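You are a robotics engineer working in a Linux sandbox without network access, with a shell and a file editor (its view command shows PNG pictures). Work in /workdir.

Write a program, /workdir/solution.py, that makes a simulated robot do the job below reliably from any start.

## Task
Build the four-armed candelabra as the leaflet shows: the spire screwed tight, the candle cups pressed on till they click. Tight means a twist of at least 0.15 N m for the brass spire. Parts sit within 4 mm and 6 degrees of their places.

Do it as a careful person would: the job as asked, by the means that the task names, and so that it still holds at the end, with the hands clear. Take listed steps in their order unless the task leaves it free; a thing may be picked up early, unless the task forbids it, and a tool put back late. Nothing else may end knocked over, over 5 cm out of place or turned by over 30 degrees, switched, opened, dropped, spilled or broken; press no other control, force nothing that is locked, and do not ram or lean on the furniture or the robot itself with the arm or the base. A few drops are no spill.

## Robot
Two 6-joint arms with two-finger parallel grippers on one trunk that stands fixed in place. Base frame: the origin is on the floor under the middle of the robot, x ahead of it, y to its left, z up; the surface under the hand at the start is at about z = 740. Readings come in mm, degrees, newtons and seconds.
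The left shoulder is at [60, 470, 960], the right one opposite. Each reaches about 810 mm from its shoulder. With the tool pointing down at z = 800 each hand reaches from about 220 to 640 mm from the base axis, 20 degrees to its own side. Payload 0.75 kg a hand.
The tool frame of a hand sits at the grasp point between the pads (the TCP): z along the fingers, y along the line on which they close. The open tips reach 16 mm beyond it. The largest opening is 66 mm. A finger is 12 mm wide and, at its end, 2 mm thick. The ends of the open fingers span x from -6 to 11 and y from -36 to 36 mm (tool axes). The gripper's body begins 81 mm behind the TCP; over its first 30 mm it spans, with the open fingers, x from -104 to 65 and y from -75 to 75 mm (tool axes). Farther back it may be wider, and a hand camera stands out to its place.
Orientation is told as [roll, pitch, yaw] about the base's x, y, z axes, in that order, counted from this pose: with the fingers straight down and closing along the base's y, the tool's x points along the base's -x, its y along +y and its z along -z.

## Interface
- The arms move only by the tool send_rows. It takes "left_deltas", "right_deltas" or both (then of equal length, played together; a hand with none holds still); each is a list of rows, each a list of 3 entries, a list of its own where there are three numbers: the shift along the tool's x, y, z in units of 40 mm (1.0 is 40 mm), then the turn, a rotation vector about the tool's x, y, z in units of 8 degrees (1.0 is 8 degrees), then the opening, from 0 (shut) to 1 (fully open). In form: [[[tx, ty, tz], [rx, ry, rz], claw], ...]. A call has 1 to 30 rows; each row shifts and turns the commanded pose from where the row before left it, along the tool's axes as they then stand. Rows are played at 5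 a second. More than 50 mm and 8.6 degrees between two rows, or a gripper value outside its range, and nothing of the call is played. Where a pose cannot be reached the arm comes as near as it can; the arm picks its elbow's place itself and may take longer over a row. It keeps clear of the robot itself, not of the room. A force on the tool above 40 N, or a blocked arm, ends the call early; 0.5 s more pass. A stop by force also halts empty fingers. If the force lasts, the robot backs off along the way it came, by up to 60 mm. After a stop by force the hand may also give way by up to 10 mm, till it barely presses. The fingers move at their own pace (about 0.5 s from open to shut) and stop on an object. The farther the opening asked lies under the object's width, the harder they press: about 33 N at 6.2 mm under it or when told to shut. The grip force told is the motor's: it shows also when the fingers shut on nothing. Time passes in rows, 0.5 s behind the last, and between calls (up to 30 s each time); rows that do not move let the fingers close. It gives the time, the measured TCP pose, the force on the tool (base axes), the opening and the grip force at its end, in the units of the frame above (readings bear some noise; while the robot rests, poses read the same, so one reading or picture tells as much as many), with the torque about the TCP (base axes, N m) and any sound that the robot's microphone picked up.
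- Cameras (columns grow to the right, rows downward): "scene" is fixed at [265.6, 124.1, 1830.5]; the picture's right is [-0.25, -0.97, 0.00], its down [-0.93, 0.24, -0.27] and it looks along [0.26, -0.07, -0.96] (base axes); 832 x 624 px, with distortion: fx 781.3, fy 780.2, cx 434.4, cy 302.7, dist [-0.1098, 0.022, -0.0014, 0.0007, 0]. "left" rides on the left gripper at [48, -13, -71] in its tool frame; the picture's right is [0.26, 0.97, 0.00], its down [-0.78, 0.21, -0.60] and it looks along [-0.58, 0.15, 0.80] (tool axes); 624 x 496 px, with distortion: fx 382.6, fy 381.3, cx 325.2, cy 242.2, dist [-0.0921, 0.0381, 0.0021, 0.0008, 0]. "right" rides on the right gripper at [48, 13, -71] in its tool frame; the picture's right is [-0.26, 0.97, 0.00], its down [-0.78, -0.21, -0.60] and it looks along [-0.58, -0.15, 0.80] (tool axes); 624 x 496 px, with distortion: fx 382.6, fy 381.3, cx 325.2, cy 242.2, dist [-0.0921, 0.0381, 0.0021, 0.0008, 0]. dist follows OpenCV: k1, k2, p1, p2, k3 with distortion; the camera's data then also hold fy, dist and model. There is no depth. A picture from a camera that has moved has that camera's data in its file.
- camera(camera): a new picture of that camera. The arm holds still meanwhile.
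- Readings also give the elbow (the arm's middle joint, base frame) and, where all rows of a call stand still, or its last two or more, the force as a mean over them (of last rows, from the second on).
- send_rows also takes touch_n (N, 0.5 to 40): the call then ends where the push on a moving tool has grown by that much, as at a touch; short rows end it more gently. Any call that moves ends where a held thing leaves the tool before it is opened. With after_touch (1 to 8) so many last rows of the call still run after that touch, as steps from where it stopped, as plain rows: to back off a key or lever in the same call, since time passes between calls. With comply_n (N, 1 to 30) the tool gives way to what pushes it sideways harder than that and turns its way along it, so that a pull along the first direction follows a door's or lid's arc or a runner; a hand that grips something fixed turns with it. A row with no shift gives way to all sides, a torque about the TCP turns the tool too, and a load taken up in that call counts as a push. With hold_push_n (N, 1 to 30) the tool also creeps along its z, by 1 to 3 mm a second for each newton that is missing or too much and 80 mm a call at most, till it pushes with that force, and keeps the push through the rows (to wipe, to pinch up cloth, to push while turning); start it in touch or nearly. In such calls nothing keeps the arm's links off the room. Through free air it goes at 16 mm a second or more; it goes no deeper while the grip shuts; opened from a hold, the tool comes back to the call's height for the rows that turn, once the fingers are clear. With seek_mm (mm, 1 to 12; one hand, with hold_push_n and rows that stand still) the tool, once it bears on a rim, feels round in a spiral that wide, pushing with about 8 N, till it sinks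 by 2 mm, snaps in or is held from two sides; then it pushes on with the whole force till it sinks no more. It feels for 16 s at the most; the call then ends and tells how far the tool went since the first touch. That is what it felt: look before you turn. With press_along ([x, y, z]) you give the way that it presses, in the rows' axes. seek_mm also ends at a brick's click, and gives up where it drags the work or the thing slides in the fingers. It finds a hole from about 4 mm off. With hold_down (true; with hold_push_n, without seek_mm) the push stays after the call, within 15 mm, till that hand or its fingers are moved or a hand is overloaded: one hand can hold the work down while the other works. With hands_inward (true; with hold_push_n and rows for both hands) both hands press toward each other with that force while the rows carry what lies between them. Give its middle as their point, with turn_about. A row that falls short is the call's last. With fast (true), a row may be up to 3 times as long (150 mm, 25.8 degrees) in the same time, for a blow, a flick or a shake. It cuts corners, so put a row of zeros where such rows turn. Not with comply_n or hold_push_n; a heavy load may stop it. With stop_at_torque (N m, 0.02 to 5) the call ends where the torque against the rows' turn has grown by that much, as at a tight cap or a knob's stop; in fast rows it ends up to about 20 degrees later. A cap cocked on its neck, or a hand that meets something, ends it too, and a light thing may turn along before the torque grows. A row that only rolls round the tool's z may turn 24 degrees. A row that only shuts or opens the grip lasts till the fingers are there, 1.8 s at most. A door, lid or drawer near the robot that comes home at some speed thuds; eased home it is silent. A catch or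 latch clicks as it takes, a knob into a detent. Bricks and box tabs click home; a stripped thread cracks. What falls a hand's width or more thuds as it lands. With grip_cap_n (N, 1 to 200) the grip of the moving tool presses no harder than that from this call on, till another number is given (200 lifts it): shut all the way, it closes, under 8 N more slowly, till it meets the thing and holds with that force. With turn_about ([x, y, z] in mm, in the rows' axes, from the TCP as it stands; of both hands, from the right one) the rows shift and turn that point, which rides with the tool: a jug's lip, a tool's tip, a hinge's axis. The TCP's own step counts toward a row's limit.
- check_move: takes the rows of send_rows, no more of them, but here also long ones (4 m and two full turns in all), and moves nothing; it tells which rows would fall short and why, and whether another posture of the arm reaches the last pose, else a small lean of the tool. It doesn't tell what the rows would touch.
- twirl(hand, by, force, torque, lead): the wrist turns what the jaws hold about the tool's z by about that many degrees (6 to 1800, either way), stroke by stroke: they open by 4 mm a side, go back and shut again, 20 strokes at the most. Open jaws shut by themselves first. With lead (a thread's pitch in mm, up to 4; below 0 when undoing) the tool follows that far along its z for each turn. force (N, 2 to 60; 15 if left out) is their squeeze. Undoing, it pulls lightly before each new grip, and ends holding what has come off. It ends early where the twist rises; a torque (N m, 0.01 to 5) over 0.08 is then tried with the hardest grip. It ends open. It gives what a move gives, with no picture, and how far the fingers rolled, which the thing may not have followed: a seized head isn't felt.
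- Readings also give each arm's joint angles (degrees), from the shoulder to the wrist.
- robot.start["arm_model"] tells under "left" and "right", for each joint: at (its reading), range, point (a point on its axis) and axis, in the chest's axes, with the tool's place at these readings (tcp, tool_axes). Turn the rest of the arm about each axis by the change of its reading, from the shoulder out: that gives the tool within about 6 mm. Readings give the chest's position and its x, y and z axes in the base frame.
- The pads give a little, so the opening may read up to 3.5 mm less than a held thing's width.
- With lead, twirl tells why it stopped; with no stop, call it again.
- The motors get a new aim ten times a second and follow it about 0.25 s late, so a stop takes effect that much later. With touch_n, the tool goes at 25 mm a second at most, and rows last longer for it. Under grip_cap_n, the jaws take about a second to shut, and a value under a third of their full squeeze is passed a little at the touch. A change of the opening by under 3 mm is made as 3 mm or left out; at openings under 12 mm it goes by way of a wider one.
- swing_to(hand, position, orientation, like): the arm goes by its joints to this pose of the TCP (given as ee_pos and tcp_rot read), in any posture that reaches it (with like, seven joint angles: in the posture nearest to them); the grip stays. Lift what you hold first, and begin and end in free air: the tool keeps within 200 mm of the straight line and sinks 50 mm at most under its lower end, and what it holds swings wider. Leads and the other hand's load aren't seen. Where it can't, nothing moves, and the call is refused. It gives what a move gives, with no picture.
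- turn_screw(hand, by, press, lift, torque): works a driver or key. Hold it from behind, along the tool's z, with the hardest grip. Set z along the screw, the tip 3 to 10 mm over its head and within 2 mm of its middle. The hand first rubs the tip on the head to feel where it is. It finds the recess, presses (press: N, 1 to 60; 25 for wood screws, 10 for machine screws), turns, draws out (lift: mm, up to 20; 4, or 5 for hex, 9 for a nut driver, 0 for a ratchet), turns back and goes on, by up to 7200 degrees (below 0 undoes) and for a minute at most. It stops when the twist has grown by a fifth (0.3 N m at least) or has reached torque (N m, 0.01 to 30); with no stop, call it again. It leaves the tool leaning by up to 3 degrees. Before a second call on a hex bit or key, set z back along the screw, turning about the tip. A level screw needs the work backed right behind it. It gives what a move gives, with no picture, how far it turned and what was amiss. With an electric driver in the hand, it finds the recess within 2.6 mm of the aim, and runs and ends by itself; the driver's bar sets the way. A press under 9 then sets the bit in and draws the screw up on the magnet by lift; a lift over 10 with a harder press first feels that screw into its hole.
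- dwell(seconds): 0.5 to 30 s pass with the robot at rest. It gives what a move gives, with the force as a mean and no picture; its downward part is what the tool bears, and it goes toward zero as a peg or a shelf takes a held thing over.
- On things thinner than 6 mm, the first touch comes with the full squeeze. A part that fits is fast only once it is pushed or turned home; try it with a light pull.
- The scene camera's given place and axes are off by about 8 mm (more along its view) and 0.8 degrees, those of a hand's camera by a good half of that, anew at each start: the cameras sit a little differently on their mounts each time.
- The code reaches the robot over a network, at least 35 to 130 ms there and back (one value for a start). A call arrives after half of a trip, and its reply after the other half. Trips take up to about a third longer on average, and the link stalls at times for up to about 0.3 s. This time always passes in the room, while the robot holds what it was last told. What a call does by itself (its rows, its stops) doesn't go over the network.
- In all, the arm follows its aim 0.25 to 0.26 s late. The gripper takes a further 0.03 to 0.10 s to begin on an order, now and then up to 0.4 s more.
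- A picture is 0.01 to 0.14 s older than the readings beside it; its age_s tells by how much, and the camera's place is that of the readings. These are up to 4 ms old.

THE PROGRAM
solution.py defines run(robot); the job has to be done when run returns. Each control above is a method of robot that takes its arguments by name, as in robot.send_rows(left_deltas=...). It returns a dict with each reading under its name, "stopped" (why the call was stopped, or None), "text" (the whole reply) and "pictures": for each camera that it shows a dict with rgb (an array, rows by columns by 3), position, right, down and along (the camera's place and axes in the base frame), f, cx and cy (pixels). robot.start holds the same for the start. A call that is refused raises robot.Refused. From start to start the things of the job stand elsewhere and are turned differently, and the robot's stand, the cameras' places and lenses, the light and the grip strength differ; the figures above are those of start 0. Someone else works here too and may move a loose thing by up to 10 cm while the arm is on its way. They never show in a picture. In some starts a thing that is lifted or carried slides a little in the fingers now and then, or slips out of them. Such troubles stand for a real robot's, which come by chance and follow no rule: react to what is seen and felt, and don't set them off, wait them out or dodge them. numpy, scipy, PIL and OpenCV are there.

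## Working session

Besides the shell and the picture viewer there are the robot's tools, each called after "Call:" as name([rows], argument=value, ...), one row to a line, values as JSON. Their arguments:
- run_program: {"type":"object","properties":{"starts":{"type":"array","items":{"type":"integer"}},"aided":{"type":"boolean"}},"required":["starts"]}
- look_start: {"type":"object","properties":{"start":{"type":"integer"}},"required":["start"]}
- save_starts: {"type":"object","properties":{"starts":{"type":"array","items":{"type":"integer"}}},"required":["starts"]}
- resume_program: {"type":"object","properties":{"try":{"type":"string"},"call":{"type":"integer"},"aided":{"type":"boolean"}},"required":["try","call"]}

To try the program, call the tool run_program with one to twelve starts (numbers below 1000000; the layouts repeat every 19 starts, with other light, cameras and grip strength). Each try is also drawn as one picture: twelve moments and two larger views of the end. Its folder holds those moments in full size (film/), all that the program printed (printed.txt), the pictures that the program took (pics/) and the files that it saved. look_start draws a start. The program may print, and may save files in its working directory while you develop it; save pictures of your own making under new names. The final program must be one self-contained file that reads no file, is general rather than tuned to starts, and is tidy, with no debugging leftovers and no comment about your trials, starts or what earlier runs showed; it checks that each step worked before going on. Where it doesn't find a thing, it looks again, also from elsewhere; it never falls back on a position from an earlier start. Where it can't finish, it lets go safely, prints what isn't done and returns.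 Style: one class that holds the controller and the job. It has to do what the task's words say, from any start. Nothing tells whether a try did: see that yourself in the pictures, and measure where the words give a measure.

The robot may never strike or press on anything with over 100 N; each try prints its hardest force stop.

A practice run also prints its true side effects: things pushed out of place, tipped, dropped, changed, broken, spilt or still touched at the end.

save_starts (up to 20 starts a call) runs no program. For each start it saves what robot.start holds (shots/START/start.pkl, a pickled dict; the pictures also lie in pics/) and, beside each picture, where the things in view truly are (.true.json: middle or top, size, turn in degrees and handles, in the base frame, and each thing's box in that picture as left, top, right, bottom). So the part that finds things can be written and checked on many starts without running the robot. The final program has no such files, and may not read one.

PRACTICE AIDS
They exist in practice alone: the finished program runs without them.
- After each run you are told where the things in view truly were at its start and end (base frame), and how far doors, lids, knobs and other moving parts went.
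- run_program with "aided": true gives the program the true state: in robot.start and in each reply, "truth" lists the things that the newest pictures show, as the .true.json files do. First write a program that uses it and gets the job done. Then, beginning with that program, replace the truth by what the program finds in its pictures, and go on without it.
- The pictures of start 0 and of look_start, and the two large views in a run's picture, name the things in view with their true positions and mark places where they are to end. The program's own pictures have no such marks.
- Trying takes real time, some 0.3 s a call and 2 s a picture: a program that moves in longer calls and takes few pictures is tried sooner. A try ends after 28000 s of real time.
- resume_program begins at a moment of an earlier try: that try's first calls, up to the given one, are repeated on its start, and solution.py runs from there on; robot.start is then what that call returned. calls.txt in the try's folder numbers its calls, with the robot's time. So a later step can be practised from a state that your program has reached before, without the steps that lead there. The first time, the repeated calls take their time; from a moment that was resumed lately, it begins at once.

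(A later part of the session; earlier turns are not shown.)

```bash
cd /workdir && cat src/n_plan.py
```

```text
    # ------------------------------------------------------------ planning

    def standing(self, *but):
        """The parts that are known to stand or lie somewhere."""
        but += tuple(arm.held for arm in self.arms.values())
        return [p for p in self.parts if p.sure and not any(p is b for b in but)]

    def room(self, *but):
        """The furniture and the parts as obstacles, the lost ones where they were last."""
        parts = self.standing(*but) + [p for p in self.parts if not p.sure]
        return self.furniture + [shape_obstacle(SHAPES[p.kind], p.pose) for p in parts]

    def other_arm(self, hand):
        """The other arm and what it holds, as obstacles."""
        other = OTHER[hand]
        arm, blocks = self.arms[other], arm_blocks(other, self.joints(other), self.gap(other))
        held = [shape_obstacle(SHAPES[arm.held.kind], self.tool(other) @ arm.grip)] if arm.held else []
        return [block_obstacle(*b) for b in blocks] + held

    def ease(self, hand, q):
        """How well the arm works in these postures: about 0 if well, and minus infinity if not at all."""
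        motors = q - self.arms[hand].errors[:6]
        margin = np.degrees(np.minimum(motors - JOINT_MIN, JOINT_MAX - motors))
        with np.errstate(invalid="ignore", over="ignore"):
            strain = np.sum([0, 0.5, 1, 0.5, 1, 0.5] * np.exp(-margin / [9, 4, 12, 9, 14, 9]), -1)
            return np.where(margin.min(-1) > 0, -strain, -np.inf)

    def options(self, hand, kind, poses, grips, rise, seat=False):
        """Rates taking or putting a part at each pose, in each of its like turns and with each grasp.

        Obstacles are left for check, which is only asked about the options that matter."""
        spins = symmetries(kind)
        poses = poses[:, None] @ spins
        score = np.full(poses.shape[:2] + grips.widths.shape, -np.inf, np.float16)
        for some in in_chunks(np.arange(len(poses)), 1 + 50000 // score[0].size):
            heights = ((invert(self.tray) @ poses[some])[:, :, None, 2:3] @ grips.tools)[..., 0, :]
            likely = (heights[..., 2] < 0.2) & (np.abs(heights[..., 1]) < 0.75) & (heights[..., 3] > 5)
            if seat and kind == "spire":
                likely &= (grips.tools[:, 2, 2] < -np.cos(rad(6))) & (grips.tools[:, 2, 3] < 24)
            likely[likely] = np.all(heights[likely] @ HAND_CORNERS.T > -GRAZE, -1)
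            pose, spin, grip = np.nonzero(likely)
            tools = poses[some[pose], spin] @ grips.tools[grip]
            score[some[pose], spin, grip] = self.ease(hand, inverse(hand, tools)) - (0.5 if seat else 1.5) * tools[:, 2, 1] ** 2
        return SimpleNamespace(hand=hand, poses=poses, spins=spins, grips=grips, rise=rise, seat=seat, score=score,
                               best=score.max(1).astype(np.float32), checked=set())

    def check(self, table, entry, room):
        """Lowers the score of one option by how tight its way in and out is."""
        hand, grips, (pose, spin, grip) = table.hand, table.grips, entry
        tool = table.poses[pose, spin] @ grips.tools[grip]
        up = shift(0, 0, np.linspace(0, table.rise, int(table.rise / 16) + 2)[1:]) @ tool
        q = inverse(hand, np.concatenate([tool @ shift(0, 0, -np.array([0, 8, 22, HOVER])), up]))
        ease, spare = self.ease(hand, q), np.inf
        if ease.min() == -np.inf or np.abs(np.diff(q[np.r_[3:-1:-1, 4:len(q)]], axis=0)).max() > 0.5:
            spare = -1
        for postures, gap in [(q[:1], grips.openings[grip]), (q[1:4], grips.openings[grip]), (q[4:], grips.widths[grip]),
                              (q[3:4], grips.openings[grip] if table.seat else OPEN)]:
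            spare = spare if spare < 0 else min(spare, spare_room(room, hand, postures, gap).min() + grips.leeways[grip])
        table.score[entry] -= np.exp(-spare / 3) + 0.5 * (ease[0] - ease.min()) if spare >= 0 else np.inf
        table.best[pose, grip] = table.score[pose, :, grip].max()
        table.checked.add(entry)

    def best_moves(self, takes, goals, rests, room, least):
        """The best chain of moves from a take, by way of rests, to a goal; None if none scores above the least.

        Each argument holds one table for each hand. Returns the chain's score and its first move."""
        merits = takes[0].grips.merits
        while True:
            holding, resting = [np.array([t.best.max(0) for t in goals])], []
            for _ in range(int(np.clip(-least / 6, 2, 4)) if rests else 0):
                at_rest = np.array([t.best for t in rests])
                resting.append(np.max(at_rest + (merits + holding[-1])[:, None], (0, 2)) - REGRASP)
                holding.append(np.maximum(holding[-1], np.max(at_rest + resting[-1][:, None], 1)))
            total = np.array([t.best[0] for t in takes]) + merits + holding[-1]
            if total.max() <= least:
                return None
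            hand, grip = np.unravel_index(total.argmax(), total.shape)
            chain = [(takes[hand], 0, grip)]
            for level in range(len(resting), 0, -1):
                if holding[level][hand, grip] > holding[level - 1][hand, grip]:
                    rest = np.argmax(at_rest[hand, :, grip] + resting[level - 1])
                    chain.append((rests[hand], rest, grip))
                    onward = at_rest[:, rest] + merits + holding[level - 1]
                    hand, grip = np.unravel_index(onward.argmax(), onward.shape)
                    chain.append((rests[hand], rest, grip))
            chain.append((goals[hand], goals[hand].best[:, grip].argmax(), grip))
            chain = [(table, (pose, table.score[pose, :, grip].argmax(), grip)) for table, pose, grip in chain]
            if all(entry in table.checked for table, entry in chain):
                (take, (_, spin, grip)), (put, (goal, put_spin, _)) = chain[:2]
                return SimpleNamespace(score=total.max(), hand=take.hand, grasp=take.spins[spin] @ take.grips.tools[grip],
                                       width=take.grips.widths[grip], opening=take.grips.openings[grip],
                                       firm=not take.grips.leeways[grip], end=put.poses[goal, put_spin],
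                                       goal=goal if len(chain) == 2 else None)
            for table, entry in chain:
                if entry not in table.checked:
                    self.check(table, entry, room)

    def rests(self, part, leans, away):
        """Poses with these leans in which a part can wait on free places of the table or the tray, so far from the site."""
        shape, spots = SHAPES[part.kind], lattice(np.arange(275, 560, 15.0), np.arange(-440, 441, 20.0), [TABLE])
        spots[:, 2] -= over_floor(self.tray, spots)
        others = [shape_obstacle(SHAPES[p.kind], p.pose) for p in self.standing(part)] + self.furniture[2:]
        spokes = np.vstack([turn(2, np.arange(12) * np.pi / 6)[:, :3, 0], [0, 0, 0]])
        free = distances(others, spots[:, None] + 0.8 * shape.reach * spokes + [0, 0, 8]).min(1) > 14
        free &= np.abs(over_floor(self.tray, spots[:, None] + (0.8 * shape.reach + 11) * spokes)).max(1) < FELT / 2
        centre = self.built[0].pose if self.built else self.site
        spots = spots[free & (norm(spots[:, :2] - centre[:2, 3]) > away + shape.reach)]
        spots = np.unique([spots[norm(spots[:, :2] - wish).argmin()] for wish in WAITING_PLACES], axis=0)
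        turns = [turn(2, yaw) @ turn(int(part.kind != "arm"), rad(lean)) @ shift(*-shape.middle)
                 for lean in leans for yaw in rad(np.arange(0, 360, 15) if lean else np.arange(0, 90, 15)[:1 + 2 * shape.folds])]
        poses = [rested(part.kind, shift(*spot) @ t, self.tray) for spot in spots for t in turns]
        if part.kind == "arm" and leans is RESTS["arm"]:
            room, body = self.room(part, self.rack), shape.cloud[::4, :3]
            upright = [self.rack.pose @ shift(0, y, 0) @ way for y in RACK_HOLES for way in QUARTERS[::2]]
            poses += [pose for pose in upright if distances(room, carry(pose, body)).min() > 6]
        return np.array(poses)

    def choice_of(self, part, found):
        """A table of grasps whose merits are shuffled the more, the more often the part has given trouble."""
        grips = grasp_table(found)
        grips.merits = grips.merits + 0.25 * min(part.failures, 4) * self.chance.normal(size=len(found))
        return grips

    def plan_take(self, part, room, rough=False):
        """The best grasp of a part, whatever is to follow; None if there is none."""
        grips = self.choice_of(part, grasps(part.kind, rough))
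        takes = [self.options(hand, part.kind, part.pose[None], grips, LIFT) for hand in HANDS]
        return self.best_moves(takes, takes, [], room, -30)

    def plan_move(self, part, goals, rise, least=-30, regrasp=True, rough=False):
        """The first move of the best way to bring a part, held or not, to one of the goals; None if there is no way.

        The goals are seats that it enters from the height rise, or without that places to set it down."""
        room, holder = self.room(part), next((arm for arm in self.arms.values() if arm.held is part), None)
        hold = [(invert(holder.grip), holder.width, holder.release, 0.0, 2.5)] if holder else []
        grips = self.choice_of(part, hold + grasps(part.kind, rough) * (regrasp or not holder))
        takes = [self.options(hand, part.kind, part.pose[None], grips, LIFT) for hand in HANDS]
        fits = [self.options(hand, part.kind, goals, grips, rise or LIFT, bool(rise)) for hand in HANDS]
        for take, put in zip(takes, fits) if holder else ():
            take.checked, take.best[:] = {(0, spin, 0) for spin in range(len(take.spins))}, -np.inf
            take.best[0, 0] = 0 if holder is self.arms[take.hand] else -np.inf
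            put.best[:, 0] += 0 if holder.firm or not rise else -np.inf
        move = self.best_moves(takes, fits, [], room, least)
        least = move.score if move else least
        if regrasp and least < -REGRASP and (holder or self.best_moves(takes, takes, [], room, -30)):
            poses = self.rests(part, RESTS[part.kind], 100)
            rests = [self.options(hand, part.kind, poses, grips, LIFT) for hand in HANDS]
            move = self.best_moves(takes, fits, rests, room, least) or move
        return move

    def plan_aside(self, part, rough=False):
        """The move that takes a part out of the way: to a pose in which it rests, or else as upright as can be."""
        for leans in [RESTS[part.kind]] + [[lean, -lean] for lean in range(25, 180, 25)]:
            move = self.plan_move(part, self.rests(part, leans, 180), None, regrasp=False, rough=rough)
            if move:
                move.steady = leans is RESTS[part.kind]
                return move
        return None

    def plan_drag(self, foot, site):
        """The best grasp by which to slide the foot, which is too heavy to lift, to the site; None if there is none."""
        room, grips, end = self.room(foot), self.choice_of(foot, grasps("foot")), nearest_like("foot", site, foot.pose)
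        way = np.array([nudged(foot.pose, share * step_between(foot.pose, end)) for share in np.linspace(0, 1, 6)])
        tables = [self.options(hand, "foot", way, grips, 10) for hand in HANDS]
        while True:
            total = np.array([table.score.mean(0) for table in tables]) + grips.merits
            hand, spin, grip = np.unravel_index(total.argmax(), total.shape)
            table = tables[hand]
            unchecked = [(pose, spin, grip) for pose in range(len(way)) if (pose, spin, grip) not in table.checked]
            if total.max() == -np.inf:
                return None
            if not unchecked:
                return SimpleNamespace(score=total.max(), hand=table.hand, grasp=table.spins[spin] @ grips.tools[grip],
                                       width=grips.widths[grip], opening=grips.openings[grip], firm=True)
            self.check(table, unchecked[0], room)

    def slides(self, part):
        """The shifts along the table that bring a part nearer to a shoulder: the gain, the hand and the shift."""
        body = carry(part.pose, SHAPES[part.kind].cloud[::3, :3])
        middle = body.mean(0)
        for heading, length in lattice(rad(range(0, 360, 15)), [140, 80, 40]):
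            slide = length * (self.tray @ turn(2, heading))[:3, 0]
            if middle[0] + slide[0] > 300 and distances(self.furniture, body + np.linspace(0, slide, 8)[:, None]).min() > -2.5:
                for hand in HANDS:
                    gain = norm(middle - shoulder(hand)) - norm(middle + slide - shoulder(hand))
                    if gain > 0.25 * length:
                        yield gain, hand, slide

    def can_sweep(self, hand, tool, slide, gap, part, rake=None):
        """Whether the hand can come down to this pose, shift against the part and rise again."""
        up, along = shift(0, 0, np.array([HOVER, 28, 12, 0])), shift(*np.linspace(0, slide, 16).T) @ tool
        q = inverse(hand, np.concatenate([up @ tool, along, up @ along[-1]]))
        return (self.ease(hand, q).min() > -np.inf and spare_room(self.room(rake), hand, q[:4], gap).min() > 3
                and spare_room(self.room(part, rake), hand, q[4:], gap).min() > 3)

    def plan_push(self, part):
        """The best stroke by which the fingertips push a part toward a shoulder: the hand, its first pose and its shift."""
        body, room, strokes = carry(part.pose, SHAPES[part.kind].cloud[::3, :3]), self.room(), []
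        behind, below, bearing, tilt, roll = lattice([7, 14, 24], [-3, 1, 5], *map(rad, (range(-90, 91, 15), range(0, 80, 10),
                                                                                         range(0, 360, 45)))).T
        middle, turns = body.mean(0), turn(2, bearing) @ turn(1, np.pi - tilt) @ turn(2, roll) @ shift(0, 0, -14)
        for gain, hand, slide in self.slides(part):
            way = unit(slide)
            tips = middle - np.outer(np.max((middle - body) @ way) + behind, way) - np.outer(below, UP)
            tools, slides = shift(*tips.T) @ turns, slide + np.outer(behind, way)
            ease = np.minimum(*(self.ease(hand, inverse(hand, t)) for t in (tools, shift(*slides.T) @ tools)))
            score = ease + gain / 25 + below / 6 - behind / 30 - 2 * np.abs(tools[:, :3, 1] @ way)
            strokes += [(score[i], hand, tools[i], slides[i]) for i in np.flatnonzero(score > -np.inf)]
        for _, hand, tool, slide in sorted(strokes, key=lambda stroke: -stroke[0]):
            free = distances(room, hand_points(tool, PUSHING_GAP, COARSE_PROBES)).min() > 3
            if free and self.can_sweep(hand, tool, slide, PUSHING_GAP, part):
                return hand, tool, slide
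        return None

    def rake_poses(self, part, hand, slide):
        """Poses of a scroll arm close behind a part, in which it takes the part along when it is shifted so."""
        body, rake = carry(part.pose, SHAPES[part.kind].inner), thinned(SHAPES["arm"].cloud[:, :3], 6)
        frame = facing(self.tray[:3, 2], slide, body.mean(0))
        floor, outline = -over_floor(self.tray, frame[:3, 3]), cKDTree(carry(invert(frame), body)[:, 1:])
        room, found = self.room(), []
        for _ in range(24):
            yaw, pitch, roll, back, aside = self.chance.uniform([0, 0, 0, 10, -20], [2 * np.pi] * 3 + [55, 20], (500, 5)).T
            poses = turn(2, yaw) @ turn(1, pitch) @ turn(0, roll)
            x, y, z = carry(poses, rake[carry(poses, rake)[..., 2].argmin(1), None])[:, 0].T
            poses = shift(-back - x, aside - y, floor + 4 - z) @ poses
            points = carry(poses, rake)
            hits = (outline.query(points[..., 1:], distance_upper_bound=4)[0] < 4) & (points[..., 0] < 0)
            overlap = np.minimum(*(np.where(hits, side * points[..., 1], -np.inf).max(1) for side in (1, -1)))
            poses = frame @ poses[overlap > 6]
            swept = carry(poses, rake) + np.linspace(0, slide, 9)[:, None, None]
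            found.append(poses[(distances(room, swept[0]).min(1) > 4.5) & (distances(self.furniture, swept).min((0, 2)) > 3.5)])
        poses = np.concatenate(found)
        return poses[np.argsort(norm(poses[:, :3, 3] - shoulder(hand)))[:400]]

    def plan_rake(self, part, rakes):
        """The move by which one of these scroll arms comes behind a part to sweep it toward a shoulder; None if there is none."""
        for _, hand, slide in sorted(self.slides(part), key=lambda s: norm(part.pose[:3, 3] + s[2] - shoulder(s[1]))):
            behind = self.rake_poses(part, hand, slide)
            for rake in rakes:
                poses = behind
                for _ in range(8):
                    move = len(poses) and self.plan_move(rake, poses, None, regrasp=False)
                    if not move:
                        break
                    if self.can_sweep(move.hand, move.end @ move.grasp, slide, move.width, part, rake):
                        return SimpleNamespace(**vars(move), rake=rake, slide=slide)
                    poses = np.delete(poses, move.goal, 0)
        return None

    def route(self, hand, goal):
        """Postures by which the arm gets to the goal with room to spare."""
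        arm, start, room = self.arms[hand], self.joints(hand), self.room() + self.other_arm(hand)
        load = carry(arm.grip, thinned(SHAPES[arm.held.kind].cloud[:, :3], 7)) if arm.held else None
        gap = self.gap(hand) if arm.held else arm.opening
        ends = forward(hand, np.array([start, goal]))
        spare_at_ends = spare_room(room, hand, np.array([start, goal]), gap, COARSE_PROBES, load)

        def passable(a, b, margin):
            count = int(np.abs(b - a) @ JOINT_LEVERS / 24) + 2
            q = np.linspace(a, b, count)
            tools = forward(hand, q)
            away = np.maximum(norm(tools[:, None, :3, 3] - ends[:, :3, 3]), 100 * norm(q[:, None] - [start, goal]))
            wanted = np.minimum(margin, (spare_at_ends - 1.5 + 0.2 * away).min(1))
            return all(np.all(spare_room(room, hand, q[k::4], gap, COARSE_PROBES, load) >= wanted[k::4]) for k in range(min(4, count)))

        raised = shift(0, 0, np.array([50, 110, 180, 250]))[:, None] @ ends
        across = [nudged(a, step_between(a, b) * share) for a, b in raised for share in (1 / 3, 2 / 3)]
        tucked = np.array([start, goal]) + rad([[0, -15, 0, 0, 0, 0], [0, -35, 10, 0, 0, 0]])[:, None]
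        vias = np.vstack([inverse(hand, np.concatenate([*raised, across, ends @ shift(0, 0, -70)])), *tucked, PARK])
        for margin, extra in ((16, 0), (12, 30), (5, 60)):
            scatter = np.linspace(start, goal, extra) + self.chance.normal(size=(extra, 6)) * rad([20, 20, 25, 30, 25, 30])
            nodes = np.vstack([vias, scatter])
            nodes = nodes[self.ease(hand, nodes) > -np.inf]
            nodes = np.vstack([start, goal, nodes[spare_room(room, hand, nodes, gap, COARSE_PROBES, load) > margin]])
            cost, clear = norm((nodes[:, None] - nodes) * JOINT_LEVERS) + 40, set()
            while True:
                before = sparse.csgraph.dijkstra(cost, indices=1, return_predecessors=True)[1]
                if before[0] < 0:
                    break
                path = [0]
                while path[-1] != 1:
                    path.append(before[path[-1]])
                for i, j in zip(path, path[1:]):
                    if (i, j) not in clear and not passable(nodes[i], nodes[j], margin):
                        cost[i, j] = cost[j, i] = 0
                        break
                    clear.add((i, j))
                else:
                    return nodes[path[1:]]
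        return None

    def viewpoints(self, hand, points, eyes, ranges=(170, 220, 290, 380), heights=(12, 28, 45, 62), avoid=()):
        """Postures, the best first, in which a hand's camera sees the points from another side than these eyes."""
        centre = points.mean(0)
        bearing, height, distance, roll = lattice(rad(np.arange(0, 360, 15)), rad(heights), ranges,
                                                  rad([0, -35, 35, -70, 70, -110, 110, 180])).T
        aimed = shift(*centre) @ turn(2, bearing) @ turn(0, -np.pi / 2 - height) @ turn(2, roll) @ shift(0, 0, -distance)
        cameras = aimed @ turn(0, rad(-9))
        q = inverse(hand, cameras @ invert(self.mount(hand)))
        score = 0.5 * self.ease(hand, q) - distance / 200 - 0.1 * np.nan_to_num(norm(q - self.joints(hand)))
        for eye in eyes:
            score -= 2.5 * np.abs(unit(aimed[:, :3, 2] * [2, 2, 1]) @ unit((centre - eye) * [2, 2, 1])) ** 3
        room, cover, rated = self.room() + self.other_arm(hand) + list(avoid), cover_of(self.standing()), []
        cover = cover[norm(cover - centre) < 260]
        screens = arm_blocks(OTHER[hand], self.joints(OTHER[hand]), self.gap(OTHER[hand]))
        order = np.argsort(-score)[:np.sum(score > -np.inf)]
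        for batch in (order[i:i + 20] for i in range(0, len(order), 20)):
            if len(rated) > 2 and score[batch[0]] < max(merit for merit, _ in rated):
                break
            for i in batch[spare_room(room, hand, q[batch], OPEN, COARSE_PROBES) > 14]:
                view = copy(self.sample_views[hand])
                view.pose, view.blocks = cameras[i], screens + hand_blocks(forward(hand, q[i]), OPEN)[:2]
                facing_eye = points + 6 * unit(cameras[i, :3, 3] - points)
                rated.append((score[i] - 4 * (1 - in_sight(view, facing_eye, cover).mean()), i))
        return [q[i] for _, i in sorted(rated, reverse=True)[:5]]
```

```bash
cd /workdir && cat src/d_fit.py src/c_sparts.py; cat dev/harness.py dev/full.py
```

```text
# ---------------------------------------------------------------- the robot's own shape


def block(*slices):
    """A convex block through rectangles (z, x from, x to, y from, y to)."""
    corners = np.array([[x, y, s[0]] for s in slices for x in s[1:3] for y in s[3:5]], float)
    hull = ConvexHull(corners)
    return SimpleNamespace(planes=np.unique(hull.equations.round(6), axis=0).astype(np.float32), corners=corners,
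                           faces=corners[hull.simplices])


def surface(shape):
    """Points all over a block."""
    a, b = (w.ravel() for w in np.meshgrid(*[np.linspace(0, 1, 120)] * 2))
    return np.vstack([shape.corners, *(np.c_[a, b, 1 - a - b][a + b <= 1] @ shape.faces)])


FINGER_SLICES = np.array([[15.5, -1.5, 8, 0, 2.2], [-35, -22, 22, 3.5, 25], [-52, -29, 30, 5, 28], [-75, -23, 23, 5, 31]])
FINGERS = block(*FINGER_SLICES), block(*FINGER_SLICES * [1, 1, 1, -1, -1])
GRIPPER = (block([-73, -30, 30, -78, 78], [-105, -30, 30, -78, 78]),
           block([-84, -40, 30, -30, 30], [-228, -32, 32, -32, 32]),
           block([-95, -122, -40, -30, 30], [-143, -122, -40, -30, 30]),
           block([-68, 42, 60, -24, 24], [-82, 28, 67, -26, 26], [-96, 28, 60, -24, 24]))
FOREARM_BLOCK = block([-35, -FOREARM, 20, -36, 36], [45, -FOREARM, 20, -36, 36])
UPPER_BLOCK = block([-45, -UPPER_ARM, 35, -48, 48], [45, -UPPER_ARM, 35, -48, 48])


def hand_blocks(tool, gap):
    return [(f, tool @ shift(0, side * gap / 2, 0)) for f, side in zip(FINGERS, (1, -1))] + [(b, tool) for b in GRIPPER]


def arm_blocks(hand, q, gap):
    """The blocks of one arm, each with its pose."""
    elbow, wrist, tool = links(hand, q)
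    upper = elbow @ turn(1, ELBOW_CRANK - np.asarray(q)[..., 2])
    return hand_blocks(tool, gap) + [(FOREARM_BLOCK, wrist), (UPPER_BLOCK, upper)]


def behind_blocks(eye, points, blocks, margin):
    """Which points these blocks hide from the eye."""
    hidden = np.zeros(len(points), bool)
    for shape, pose in blocks:
        normals = shape.planes[:, :3] @ pose[:3, :3].T
        height = normals @ (eye - pose[:3, 3]) + shape.planes[:, 3] - margin
        slope = (points - eye) @ normals.T + 1e-9
        enter = np.where(slope < 0, -height / slope, 0).max(1)
        hidden |= (enter < np.where(slope > 0, -height / slope, 1).min(1)) & (enter > 0) & (enter < 1)
    return hidden


def behind_points(eye, points, cover, cell):
    """Which points a cloud that is dense on cells of this size hides from the eye."""
    way = points.mean(0) - eye
    frame = facing(way, np.array([0.31, 0.52, 0.79]), eye)[:3, :3].astype(np.float32)
    a, b = (points - eye) @ frame, (cover - eye.astype(np.float32)) @ frame
    cells_a, cells_b = (np.floor(p[:, :2] * (norm(way) / cell / np.maximum(p[:, 2:], 20))).astype(int) for p in (a, b))
    low, size = cells_a.min(0) - 1, np.ptp(cells_a, axis=0) + 3
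    nearest = np.full(size[0] * size[1], np.inf, np.float32)
    np.minimum.at(nearest, np.clip(cells_b - low, 0, size - 1) @ [size[1], 1], b[:, 2])
    return nearest[(cells_a - low) @ [size[1], 1]] < a[:, 2] - 1.5 * cell


def in_sight(view, points, cover=None, margin=1.0):
    """Which points lie in the picture, hidden neither by the robot nor by the covering cloud."""
    pixels, depth = project(view, points)
    seen = (depth > 30) & np.all((pixels > 4) & (pixels < np.array(view.rgb.shape[1::-1]) - 5), 1)
    if seen.any():
        seen[seen] = ~behind_blocks(view.pose[:3, 3], points[seen], view.blocks, margin)
    if seen.any() and cover is not None and len(cover):
        seen[seen] = ~behind_points(view.pose[:3, 3], points[seen], cover, 3.0)
    return seen


# ---------------------------------------------------------------- fitting outlines


def outline(shape, eye, budget):
    """Edge points seen from the eye (in the shape's frame), the way across each, and which bound the brass."""
    centre, axis, (radius, radial, axial) = shape.rings[:, :3], shape.rings[:, 3:6], shape.rings[:, 6:].T
    height = np.sum((eye - centre) * axis, 1)
    toward = eye - centre - height[:, None] * axis
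    cosine = (radial * radius - axial * height) / (radial * norm(toward) + 1e-9)
    sine, valid = np.sqrt(1 - np.clip(cosine, -1, 1) ** 2), np.abs(cosine) < 1
    points, across = [], []
    for side in (1, -1):
        spoke = cosine[:, None] * unit(toward) + side * sine[:, None] * np.cross(axis, unit(toward))
        points.append((centre + radius[:, None] * spoke)[valid])
        across.append((radial[:, None] * spoke + axial[:, None] * axis)[valid])
    place, first, second = shape.creases[:, :3], shape.creases[:, 3:6], shape.creases[:, 6:]
    front_a, front_b = (np.einsum("ij,ij->i", eye - place, n) > 0 for n in (first, second))
    outer = front_a ^ front_b
    keep = outer | (front_a & (np.einsum("ij,ij->i", first, second) < 0.5))
    way = unit(np.cross(np.cross(first[keep], second[keep]), eye - place[keep]))
    across.append(way * np.sign(np.sum(way * (first + second)[keep], 1, keepdims=True)))
    points, across = np.vstack(points + [place[keep]]), np.vstack(across)
    outer = np.r_[np.ones(2 * valid.sum(), bool), outer[keep]] & ~(shape.rod & (norm(points[:, :2]) < 5.2) & (points[:, 2] < 187))
    pick = np.flatnonzero(~behind_points(eye, points, shape.core, 1.1))
    pick = pick[::len(pick) // budget + 1]
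    return points[pick], across[pick], outer[pick]


def sample(view, pixels):
    """The colour maps at these places between the pixels."""
    values = cv2.remap(colour_maps(view), pixels.astype(np.float32), None, cv2.INTER_LINEAR, borderMode=cv2.BORDER_REPLICATE)
    return values / np.float32(MAP_SCALE)


def find_edges(view, shape, pose, span, cover, budget):
    """Searches the picture across the shape's edges, up to span mm to each side."""
    eye = view.pose[:3, 3]
    points, across, outer = outline(shape, carry(invert(pose), eye[None])[0], budget)
    points, across = carry(pose, points), across @ pose[:3, :3].T
    seen = in_sight(view, points, cover)
    if seen.sum() < 6:
        return None
    points, across, outer = points[seen], across[seen], outer[seen]
    pixels, depth = project(view, points)
    step = project(view, points + 0.1 * across)[0] - pixels
    pixel = 0.1 / norm(step)
    count = int(np.clip(span / pixel.mean(), 2, 30)) + 2
    offsets = np.arange(-count, count + 1.0)
    lines = sample(view, pixels[:, None] + offsets[:, None] * unit(step)[:, None])
    change = lines[:, 2:] - lines[:, :-2]
    strength = norm(change[..., :3])
    left, top, right = strength[:, :-2], strength[:, 1:-1], strength[:, 2:]
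    place = offsets[2:-2] + np.clip(0.5 * (left - right) / (left + right - 2 * top - 1e-6), -0.5, 0.5)
    merit = (top >= left) * (top > right) * top**2 / (top**2 + (0.25 * lines[:, 2:-2, 0] + 2) ** 2)
    brass_inside = np.abs(lines[:, :-4, 3]) - np.abs(lines[:, 4:, 3])
    merit *= np.where(outer[:, None], np.clip(0.6 + brass_inside, 0.15, 1), 0.6)
    return SimpleNamespace(points=points, across=across, pixel=pixel, place=place * pixel[:, None], merit=merit)


def belief(shape, pose, spread, pivot=None):
    """A shape's likely pose, and how far it may be off (mm, radians) along and about the pivot's axes."""
    pivot = pose @ shift(*shape.middle) if pivot is None else pivot
    return SimpleNamespace(shape=shape, pose=pose, pivot=pivot, on_pivot=invert(pivot) @ pose, motion=np.eye(4),
                           spread=np.repeat(spread, 6 // len(spread)), support=0.0, count=0, views=[])


def fit(beliefs, views, spans, cover, slacks=None, budget=220):
    """Refines the poses till the shapes' edges lie on the pictures' edges.

    Each camera may be out of place by its slack. Each belief gets its support, the share of its
    edge points that found an edge, and its doubt, the covariance of its motion. Returns the first."""
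    views, first_view = [copy(v) for v in views], 6 * len(beliefs)
    prior = 1 / np.concatenate([b.spread for b in beliefs] + [np.repeat(slacks or [0.2] * len(views), 3)]) ** 2
    offsets, stiffness = np.zeros((len(views), 3)), np.diag(prior)
    for span in spans:
        found = []
        for i, b in enumerate(beliefs):
            screen = np.vstack([cover] + [carry(o.pose, o.shape.screen) for o in beliefs if o is not b]).astype(np.float32)
            for j, view in enumerate(views):
                edges = find_edges(view, b.shape, b.pose, span, screen, budget)
                if edges:
                    across, arm = edges.across @ b.pivot[:3, :3], carry(invert(b.pivot), edges.points) - b.motion[:3, 3]
                    edges.lever, edges.owner = np.zeros((len(arm), len(prior))), np.full(len(arm), i)
                    edges.lever[:, 6 * i:6 * i + 6] = np.c_[across, np.cross(arm, across)]
                    edges.lever[:, first_view + 3 * j:first_view + 3 * j + 3] = -edges.across
                    found.append(edges)
        if not found:
            break
        width = max(e.place.shape[1] for e in found)
        place, merit = (np.vstack([np.pad(getattr(e, key), ((0, 0), (0, width - e.place.shape[1]))) for e in found])
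                        for key in ("place", "merit"))
        pixel, lever, owner = (np.concatenate([getattr(e, key) for e in found]) for key in ("pixel", "lever", "owner"))
        strayed = np.concatenate([step_between(np.eye(4), b.motion) for b in beliefs] + [offsets.ravel()])
        rows, step, noise = np.arange(len(pixel)), np.zeros(len(prior)), np.hypot(0.6 * pixel, 0.2)
        for leeway in span * np.array([0.6, 0.4, 0.3, 0.2, 0.12, 0.06, 0]):
            miss = place - (lever @ step)[:, None]
            chance = merit / (1 + (miss / np.hypot(noise, leeway)[:, None]) ** 2 / 2) ** 2
            best = chance.argmax(1)
            weight = chance[rows, best] / (8 * noise**2)
            stiffness = lever.T @ (lever * weight[:, None]) + np.diag(prior)
            step = np.linalg.solve(stiffness, lever.T @ (weight * place[rows, best]) - prior * strayed)
        for i, b in enumerate(beliefs):
            b.motion, b.count = nudged(b.motion, step[6 * i:6 * i + 6]), np.sum(owner == i)
            b.pose, b.support = b.pivot @ b.motion @ b.on_pivot, chance[owner == i].max(1).sum() / max(b.count, 1)
        for view, offset, more in zip(views, offsets, step[first_view:].reshape(-1, 3)):
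            offset += more
            view.pose = shift(*more) @ view.pose
    for i, b in enumerate(beliefs):
        b.doubt, b.views = np.linalg.inv(stiffness)[6 * i:6 * i + 6, 6 * i:6 * i + 6], views
    return beliefs[0]


CONTRASTS, MAP_SCALE = np.array([[0.2, 0.2, 0.2], [0, 2, -2], [2, -2, 0]]), 60


def colour_ratios(rgb):
    """Logarithmic brightness, warmth (red over green) and yellowness (green over blue)."""
    red, green, blue = np.moveaxis(np.log(cv2.GaussianBlur(rgb.astype(np.float32), (0, 0), 0.7) + 6), 2, 0)
    return (red + green + blue) / 3, red - green, green - blue


def colour_cast(views):
    """A camera's cast, from how the wooden table looks to it."""
    _, warm, yellow = colour_ratios(np.vstack([v.rgb[::3, ::3] for v in views]))
    wood = (np.abs(warm - 0.22) < 0.1) & (np.abs(yellow - 0.2) < 0.1)
    return float(np.median(warm[wood])) - 0.21, float(np.median(yellow[wood])) - 0.2


def colour_maps(view):
    """Per pixel, scaled: three colour measures for edges, and how much it looks like brass (1) or copper (-1)."""
    if not view.maps:
        bright, warm, yellow = colour_ratios(view.rgb)
        warm, yellow = warm - view.cast[0], yellow - view.cast[1]
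        border = np.interp(warm, [-0.5, -0.25, -0.08, -0.02, 0.03, 0.12, 0.2, 0.3, 0.45],
                           [0.4, 0.35, 0.28, 0.12, 0.12, 0.28, 0.37, 0.44, 0.7])
        brass = np.clip(0.5 + (yellow - border) / 0.07, 0, 1) * np.clip((bright - 3.2) * 2, 0, 1)
        brass = np.maximum(brass, 0.5 * (view.rgb.min(2) > 235))
        copper = np.clip((warm - 0.2 - 0.35 * np.maximum(yellow, 0.2)) / 0.06, 0, 1) * np.clip((bright - 3.2) * 2, 0, 1)
        disc = cv2.getStructuringElement(cv2.MORPH_ELLIPSE, (11, 11))
        brass = np.where(bright > 4.9, cv2.morphologyEx(brass, cv2.MORPH_CLOSE, disc), brass)
        contrast = cv2.transform(cv2.GaussianBlur(view.rgb.astype(np.float32), (0, 0), 0.7), CONTRASTS)
        view.maps.append(np.rint(MAP_SCALE * np.dstack([contrast, brass - copper])).astype(np.int16))
    return view.maps[0]
SOCKET, PIN, TENON = 29.0, 72.0, 22.0
QUARTERS = turn(2, np.arange(4) * np.pi / 2)
TRAY_HALF, FELT, RIM = np.array([120.3, 360.3]), 12.0, 7.2
RACK_PLACE, RACK_HOLES = shift(-10, 250, 46), (-75, -25, 25, 75)
PEGS = [(85, -140 - 60 * i, 3, 12) for i in range(4)] + [(95, 90, 3, 12), (90, 150, 4, 12), (75, 235, 4, 14), (80, 320, 4, 14)] \
    + [(x, y, 6, 15) for x in (-80, 5) for y in (-190, -280)]


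def make_tray():
    (x, y), pegs = TRAY_HALF, [turned([r, 0, r, h, 0, h], (x, y, FELT)) for x, y, r, h in PEGS]
    rims = [bar((x - RIM, -y, 0), (x, y, FELT), 2), bar((-x, y - RIM, 0), (x, y, FELT), 2)]
    return solid(rims + [moved(rim, QUARTERS[2]) for rim in rims] + pegs + [moved(SHAPES["rack"], RACK_PLACE)])


def make_shapes():
    def hole(x, y, z, half):
        return turned([half + 1, z, half, z, half, z - 1], (x, y, 0), square=True)

    socket = [turned([0, 0, 9.4, 0, 9.4, 26.7, 0, 26.7], (SOCKET, 0, 0)), hole(SOCKET, 0, 26.7, 4.2), bar((12, -3, 6), (20.5, 3, 22.5))]
    return dict(
        rack=solid([bar((-12, -95, -32), (12, 95, 0), 1.2)] + [hole(0, y, 0, 4.4) for y in RACK_HOLES], folds=2),
        foot=solid([turned([0, 0, 62.5, 0, 62.5, 6, 61.5, 8.5, 55, 11, 45, 18, 28, 25, 15.5, 29.5, 15.3, 34, 0, 34]),
                    turned([3.5, 34, 3.5, 164, 2.4, 171], square=True), turned([3, 169, 3, 186, 0, 186])], folds=4, rod=True),
        stem=solid([turned([5, 1, 5, 0, 14, 0, 14.3, 3, 10.8, 5.8, 10.1, 9.7, 15.3, 15, 18, 21.3, 18.7, 27.7, 17, 34.8, 12.9, 45.8,
                            9.8, 55, 9.8, 59, 12.6, 63.5, 13.4, 66, 5, 66, 5, 65])], folds=0),
        hub=solid([turned([0, 0, 12.4, 0, 12.4, 40, 0, 40]), hole(0, 0, 40, 3.7)]
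                  + [moved(piece, quarter) for quarter in QUARTERS for piece in socket], folds=4),
        knop=solid([turned([4.9, 1, 4.9, 0, 12, 0, 12, 3, 9.7, 5.5, 13.2, 12, 14.3, 17, 13.2, 22, 9.7, 28.5, 12, 31, 12, 34,
                            4.9, 34, 4.9, 33])], folds=0),
        spire=solid([turned([3.4, 1, 3.4, 0, 11.2, 0, 11.2, 14, 6.3, 19.7, 9.3, 26.3, 8.5, 29, 4.2, 36, 2.9, 46, 0.7, 58, 0, 58])],
                    folds=0),
        arm=solid([turned([0, -22, 3.1, -22, 4, -20.5, 4, 0], square=True),
                   turned([0, 0, 7, 0, 7, 3.5, 6.5, 5.5, 6.5, 20.4, 4.4, 25, 1.5, 27.7, 0, 27.7]),
                   tube([6, 14.8, 16, 18.1, 25, 14.1, 30.1, 6.6, 33.9, -2, 41.2, -11.6, 52, -15, 62.4, -11.2, 69.5, -3.7, 72, 4.7], 3.5),
                   turned([3.5, 4.7, 6.7, 9, 6.8, 20, 9.4, 24, 9.4, 24.6, 3.5, 24.6, 3.5, 42, 1.3, 45.4, 0, 45.4], (PIN, 0, 0))],
                  folds=1),
        pan=solid([turned([4.3, 1, 4.3, 0, 10, 0, 18, 3, 24.1, 8.5, 24.1, 9, 18, 5, 7.9, 3, 7.9, 10, 4.3, 10, 4.3, 9])], folds=0),
        cup=solid([turned([4.5, 1, 4.5, 0, 8.8, 0, 8.8, 3.6, 6.9, 7, 7.6, 12.2, 12.4, 16.5, 12.7, 33.3, 15.6, 37.3, 15.6, 38, 11.6, 38,
                           10.3, 33, 10, 19, 0, 19])], folds=0))


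import pickle, time, os, traceback, glob
np.set_printoptions(precision=1, suppress=True, linewidth=200)
cv2.setNumThreads(1)
LOG=open('log.txt','a',buffering=1)
def log(*a): print(*a,file=LOG)
FITS=[]
_fit=fit
def fit(beliefs,*a,**k):
    before=[b.pose for b in beliefs]; r=_fit(beliefs,*a,**k); FITS.append((beliefs,before)); del FITS[:-12]; return r
def _overlay(v,items,centre,radius,size=330):
    c,d=project(v,centre[None]); r=min(radius*v.lens[0,0]/max(d[0],30),330); s=size/2/r; M=np.array([[s,0,size/2-s*c[0,0]],[0,s,size/2-s*c[0,1]]])
    im=cv2.warpAffine(np.ascontiguousarray(v.rgb[...,::-1]),M,(size,size),flags=cv2.INTER_CUBIC)
    for (sh,T),col in zip(items,((0,0,255),(255,255,0),(0,255,0))):
        P,A,O=outline(sh,carry(invert(T),v.pose[None,:3,3])[0],int(150*max(1,sh.reach/radius)**1.5)); P=carry(T,P)
        if len(P):
            for p in project(v,P[in_sight(v,P)])[0]@M[:,:2].T+M[:,2]: cv2.circle(im,(int(p[0]*16),int(p[1]*16)),14,col,-1,cv2.LINE_AA,4)
    return im
def sd(a,b): d=step_between(a,b); return f'{d[:3]}{np.degrees(d[3:])}'
def tilt(T): return round(float(np.degrees(np.arccos(-T[2,2]))))
class Dev(CandelabraBuilder):
    def __init__(self, robot):
        for h in HANDS: robot.start['pictures'].setdefault(h,dict(along=[0,0,1.],right=[1.,0,0],position=[0,0,0]))
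        self.all_views=[]; self.calls=[]; self.t0=time.time(); self.ncall=0; self.nfig=0; super().__init__(robot); os.makedirs('fig',exist_ok=True)
    def say(self,*a): log(f'[{self.ncall}]',*a)
    def fig(self,label,views,items,centre,radius):
        if not views: return
        im=np.hstack([_overlay(v,items,centre,radius) for v in views[-3:]]); self.nfig+=1
        cv2.putText(im,f'{self.ncall} {label}',(4,16),0,.55,(255,255,255),2); cv2.imwrite(f'fig/{self.ncall:04d}_{self.nfig:03d}_{label}.jpg',im)
    def call(self, control, **a):
        self.ncall+=1; r=super().call(control, **a)
        self.calls.append((self.ncall,control,{k:v for k,v in a.items() if 'deltas' not in k},{k:v for k,v in r.items() if k not in('pictures','truth')},{h:(x.q,x.command) for h,x in self.arms.items()}))
        if r['stopped']: self.say('   STOP',control,r['stopped'])
        for k in r:
            if 'sound' in k or 'hear' in k: self.say('   SOUND',r[k])
        return r
    def snap(self, camera):
        self.ncall+=1; v=super().snap(camera); v.ncall=self.ncall; w=copy(v); w.rgb=w.blocks=None; w.maps=[]; self.all_views.append(w); return v
    def calibrate(self,views):
        r=super().calibrate(views); self.say('calib',r.sightings,'jitter',np.sqrt((r.jitter[:,:3]**2).mean()).round(2)); return r
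    def refit(self,part,views):
        before=part.pose; merits=[]; global judge; j=judge
        def spy(*a,**k): r=j(*a,**k); merits.append(round(float(r.merit),2)); return r
        judge=spy
        try: return super().refit(part,views)
        finally:
            judge=j; sh=SHAPES[part.kind]; self.say('  refit',part.kind,merits,sd(before@shift(*sh.middle),part.pose@shift(*sh.middle)),f'low {over_floor(self.tray,carry(part.pose,sh.cloud[:,:3])).min():.1f}')
            self.keep(part.kind,part.pose,views,'refit'); self.fig('refit_'+part.kind,views,[(sh,part.pose)],carry(part.pose,sh.middle[None])[0],sh.reach*1.3)
    def take(self,part,move,plan):
        self.say('take',part.kind,part.pose[:3,3].round(),move.hand,'tilt',tilt(part.pose@move.grasp),'at',move.grasp[:3,3].round(),f'w {move.width:.1f} score {move.score:.1f}','seat' if getattr(move,'goal',0) is not None else 'rest',f't={time.time()-self.t0:.0f}')
        h=super().take(part,move,plan); self.say(f'  gripped {self.gap(h):.1f}'); return h
    def regard(self,h,views):
        a=self.arms[h]; g=a.grip; global fit; f=fit; sup=[]
        def spy(*x,**k): r=f(*x,**k); sup.append(r); return r
        fit=spy
        try: r=super().regard(h,views)
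        finally: fit=f
        b=[s for s in sup if s.pose is a.held.pose][0]; P=shift(PAD_MIDDLE,0,8)
        self.say(f'  held {a.held.kind} gap {self.gap(h):.1f} moved {r:.1f} sup {sup[0].support:.2f}/{sup[0].count} max {max(s.support for s in sup):.2f}','' if b is sup[0] else f'SWITCH {b.support:.2f}/{b.count}',sd(P,a.grip@invert(g)@P))
        if len(views)==1 or r>4: self.fig('held_'+a.held.kind,b.views,[(b.shape,b.pose)],carry(b.pose,b.shape.middle[None])[0],b.shape.reach*1.3)
        return r
    def push(self,h,tool,F):
        r=super().push(h,tool,F); self.say(f'   push {norm(F):.0f}',(self.tool(h)-tool)[:3,3],self.reply.get(h+'_mean force'),self.gap(h)); return r
    def anchor(self,h):
        q,n=self.arms[h].q,self.ncall; super().anchor(h)
        if n!=self.ncall:
            d=step_between(forward(h,q),forward(h,self.arms[h].q))
            if norm(d[:3])>4: self.say('   anchor',h,d[:3],np.degrees(self.arms[h].q-q))
    def shove(self,part,h,tool,slide):
        self.say('SHOVE',part.kind,part.pose[:3,3].round(),h,slide,tilt(tool)); return super().shove(part,h,tool,slide)
    def enter(self,h,goal,slide,hosts):
        g,ok=super().enter(h,goal,slide,hosts); self.say('  ENTERED' if ok else '  NOT ENTERED'); return g,ok
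    def withdraw(self,h,goal,height):
        self.say('  WITHDRAW',height); return super().withdraw(h,goal,height)
    def is_on(self,h,goal,slide):
        r=super().is_on(h,goal,slide); self.say('  HOME' if r else '  NOT HOME',self.height_over(h,goal)); return r
    def close_on(self,part,move):
        if part is self.pending: self.say('RETAKE',part.kind,move.hand,tilt(part.pose@move.grasp),move.grasp[:3,3].round())
        return super().close_on(part,move)
    def take_stock(self):
        self.say('STOCK',self.doubt); return super().take_stock()
    def search_seats(self,views):
        p=self.pending; super().search_seats(views)
        if self.pending is not p: self.say('FOUND ON SEAT',self.pending.kind,sd(self.built[0].pose@self.pending.seat,self.pending.pose))
    def search(self,views,*a):
        before=[(p,p.sure) for p in self.parts]; t=time.process_time(); r=super().search(views,*a)
        new=[p for p in self.parts if p.sure and not any(p is q and s for q,s in before)]
        self.say('search',len(views),a[:1],f'{time.process_time()-t:.0f}s',*[f'{p.kind}{p.pose[:3,3].round().astype(int)}' for p in new],'missing',{k:c for k,c in self.missing().items() if c})
        if len(new)<6:
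            for p in new: sh=SHAPES[p.kind]; self.fig('found_'+p.kind,best_views(views,sh,p.pose,3),[(sh,p.pose)],carry(p.pose,sh.middle[None])[0],sh.reach*1.6)
        return r
    def attempt(self,step,*a):
        try: step(*a)
        except (Trouble,ValueError,self.robot.Refused) as t:
            self.troubles+=1; self.say('TROUBLE',t,'|',' '.join(f.name for f in traceback.extract_tb(t.__traceback__)[1:]))
            if not isinstance(t,Trouble): log(traceback.format_exc())
        if self.site is not None: self.save()
        if self.stop_when(self): raise SystemExit
    troubles=0
    stop_when=staticmethod(lambda b:False)
    def stand_foot(self):
        try: super().stand_foot()
        finally:
            f=[p for p in self.parts if p.kind=='foot'][0]; self.say('foot',sd(nearest_like('foot',self.site,f.pose),f.pose),len(self.built),*[f'sup {x[0][0].support:.2f} {sd(np.eye(4),x[0][0].motion)}' for x in FITS[-1:]])
    def let_go(self,h):
        self.say(f'  let go gap {self.gap(h):.1f}'); super().let_go(h)
    def follow_work(self,views,parts,others=()):
        try: return super().follow_work(views,parts,others)
        finally:
            a,c=FITS[-2][0][0],FITS[-1][0][0]; b=self.work=c if c.support>1.1*a.support else a
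            self.say(f'  work sup {a.support:.2f} {c.support:.2f} n {b.count}','PUSHED'*(b is c),sd(np.eye(4),b.motion),'slack',*[(a.pose-v.pose)[:3,3] for a,v in zip(b.views[1:],views[1:])])
    def sight(self,hand,goal,slide,hosts):
        g=super().sight(hand,goal,slide,hosts); s,h=FITS[-1][0]; a=self.arms[hand]
        self.say(f'  sight seat {s.support:.2f}/{s.count}',sd(np.eye(4),s.motion),f'held {h.support:.2f}/{h.count}',sd(np.eye(4),h.motion),'at',self.height_over(hand,g)-[0,0,slide])
        self.keep(a.held.kind,h.pose,s.views,'sight'); self.fig('sight_'+a.held.kind,s.views,[(s.shape,s.pose),(h.shape,h.pose)],s.pivot[:3,3]+[0,0,6],40); return g
    def slide_on(self,hand,goal,slide):
        self.trace=(hand,goal); self.steps=[self.height_over(hand,goal)]
        try: return super().slide_on(hand,goal,slide)
        finally: self.trace=None; self.say('  slide',slide,*self.steps)
    trace=None
    def glide(self,hand,*a,**k):
        r=super().glide(hand,*a,**k)
        if self.trace and self.arms[hand].held: self.steps.append(self.height_over(*self.trace))
        return r
    def measure_seat(self,part,views):
        r=super().measure_seat(part,views); w=self.work; s=max([f[0][0] for f in FITS[-3:]],key=lambda b:b.support); self.say('  SEATED',part.kind,f'{r:.1f} sup {s.support:.2f}/{s.count} fill {filled(s.shape,s.pose,s.views,cover_of(self.built[:-1]),PAINT[part.kind]):.2f}',sd(nearest_like(part.kind,self.built[0].pose@part.seat,part.pose),part.pose))
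        self.keep(part.kind,s.pose,s.views,'seated'); self.fig('seated_'+part.kind,s.views,[(w.shape,w.pose),(s.shape,s.pose)],carry(s.pose,s.shape.middle[None])[0],max(45,s.shape.reach*1.3)); return r
    def set_down(self,hand,pose):
        self.say('  set down',pose[:3,3].round(),'tool',tilt(pose@invert(self.arms[hand].grip)),'lean',180-tilt(pose)); return super().set_down(hand,pose)
    KEEP=('arms','scene_errors','casts','sample_views','tray','leaflet','rack','site','parts','built','ncall','doubt','pending','patience','faults')
    def save(self):
        small={}
        for c,v in self.sample_views.items(): w=small[c]=copy(v); w.maps=[]; w.blocks=None; w.rgb=np.broadcast_to(np.uint8(0),v.rgb.shape).copy()[:,:,:0]
        pickle.dump({k:getattr(self,k) for k in self.KEEP}|dict(sample_views=small),open(f'state_{self.ncall}.pkl','wb'))
    def restore(self,run,call):
        self.__dict__.update(pickle.load(open(glob.glob(f'/workdir/runs/{run}*/state_{call}.pkl')[0],'rb'))); self.furniture=furniture(self.tray,self.leaflet)
        for a in self.arms.values(): a.load=getattr(a,'load',0.0)
        for p in self.parts: p.pose=facing(p.pose[:3,2],p.pose[:3,0],p.pose[:3,3])
        self.call('dwell',seconds=.5)
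    def twist(self,h):
        r=super().twist(h); self.twists.append(round(float(r),2)); return r
    def screw(self,h,goal):
        self.twists=[]
        try: return super().screw(h,goal)
        finally: self.say('  twists',*self.twists)
    def note(self,*a): self.say('   ',*[np.round(x,2) if isinstance(x,(list,float)) else [l for l in x.split('\n') if not l.startswith(('left_','right_','chest','time','right joints','left joints'))] if isinstance(x,str) else x for x in a])
    sets=None
    def keep(self,kind,pose,views,tag):
        if self.sets is not None:
            vs=[copy(v) for v in views]
            for v in vs: v.maps=[]
            self.sets.append((kind,pose,vs,tag,self.ncall,[(p.kind,p.pose) for p in self.standing()]))
    def truth(self,name):
        t=self.robot.camera(camera='scene').get('truth') or []; self.ncall+=1
        return [(np.round(x['centre'],1).tolist(),x.get('yaw'),x.get('tilt')) for x in t if name in x['name']]
    def dump(self, name='log.pkl'):
        if self.sets: pickle.dump(self.sets,open('sets.pkl','wb'))
        pickle.dump(dict(views=self.all_views,calls=self.calls,arms=self.arms,scene=self.scene_errors,casts=self.casts),open(name,'wb'))

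def drive(robot,prepare=None,stop=None,sets=False):
    b=Dev(robot)
    if sets: b.sets=[]
    if stop: b.stop_when=stop
    try:
        if prepare: prepare(b)
        b.build()
    except SystemExit: pass
    except Exception: log(traceback.format_exc())
    finally: b.say(f'END built {len(b.built)} faults {b.faults} t={time.time()-b.t0:.0f} cpu={time.process_time():.0f}'); b.dump()
def run(robot): drive(robot,stop=lambda b:b.troubles>=14 or b.reply['time_s']>3800)
```

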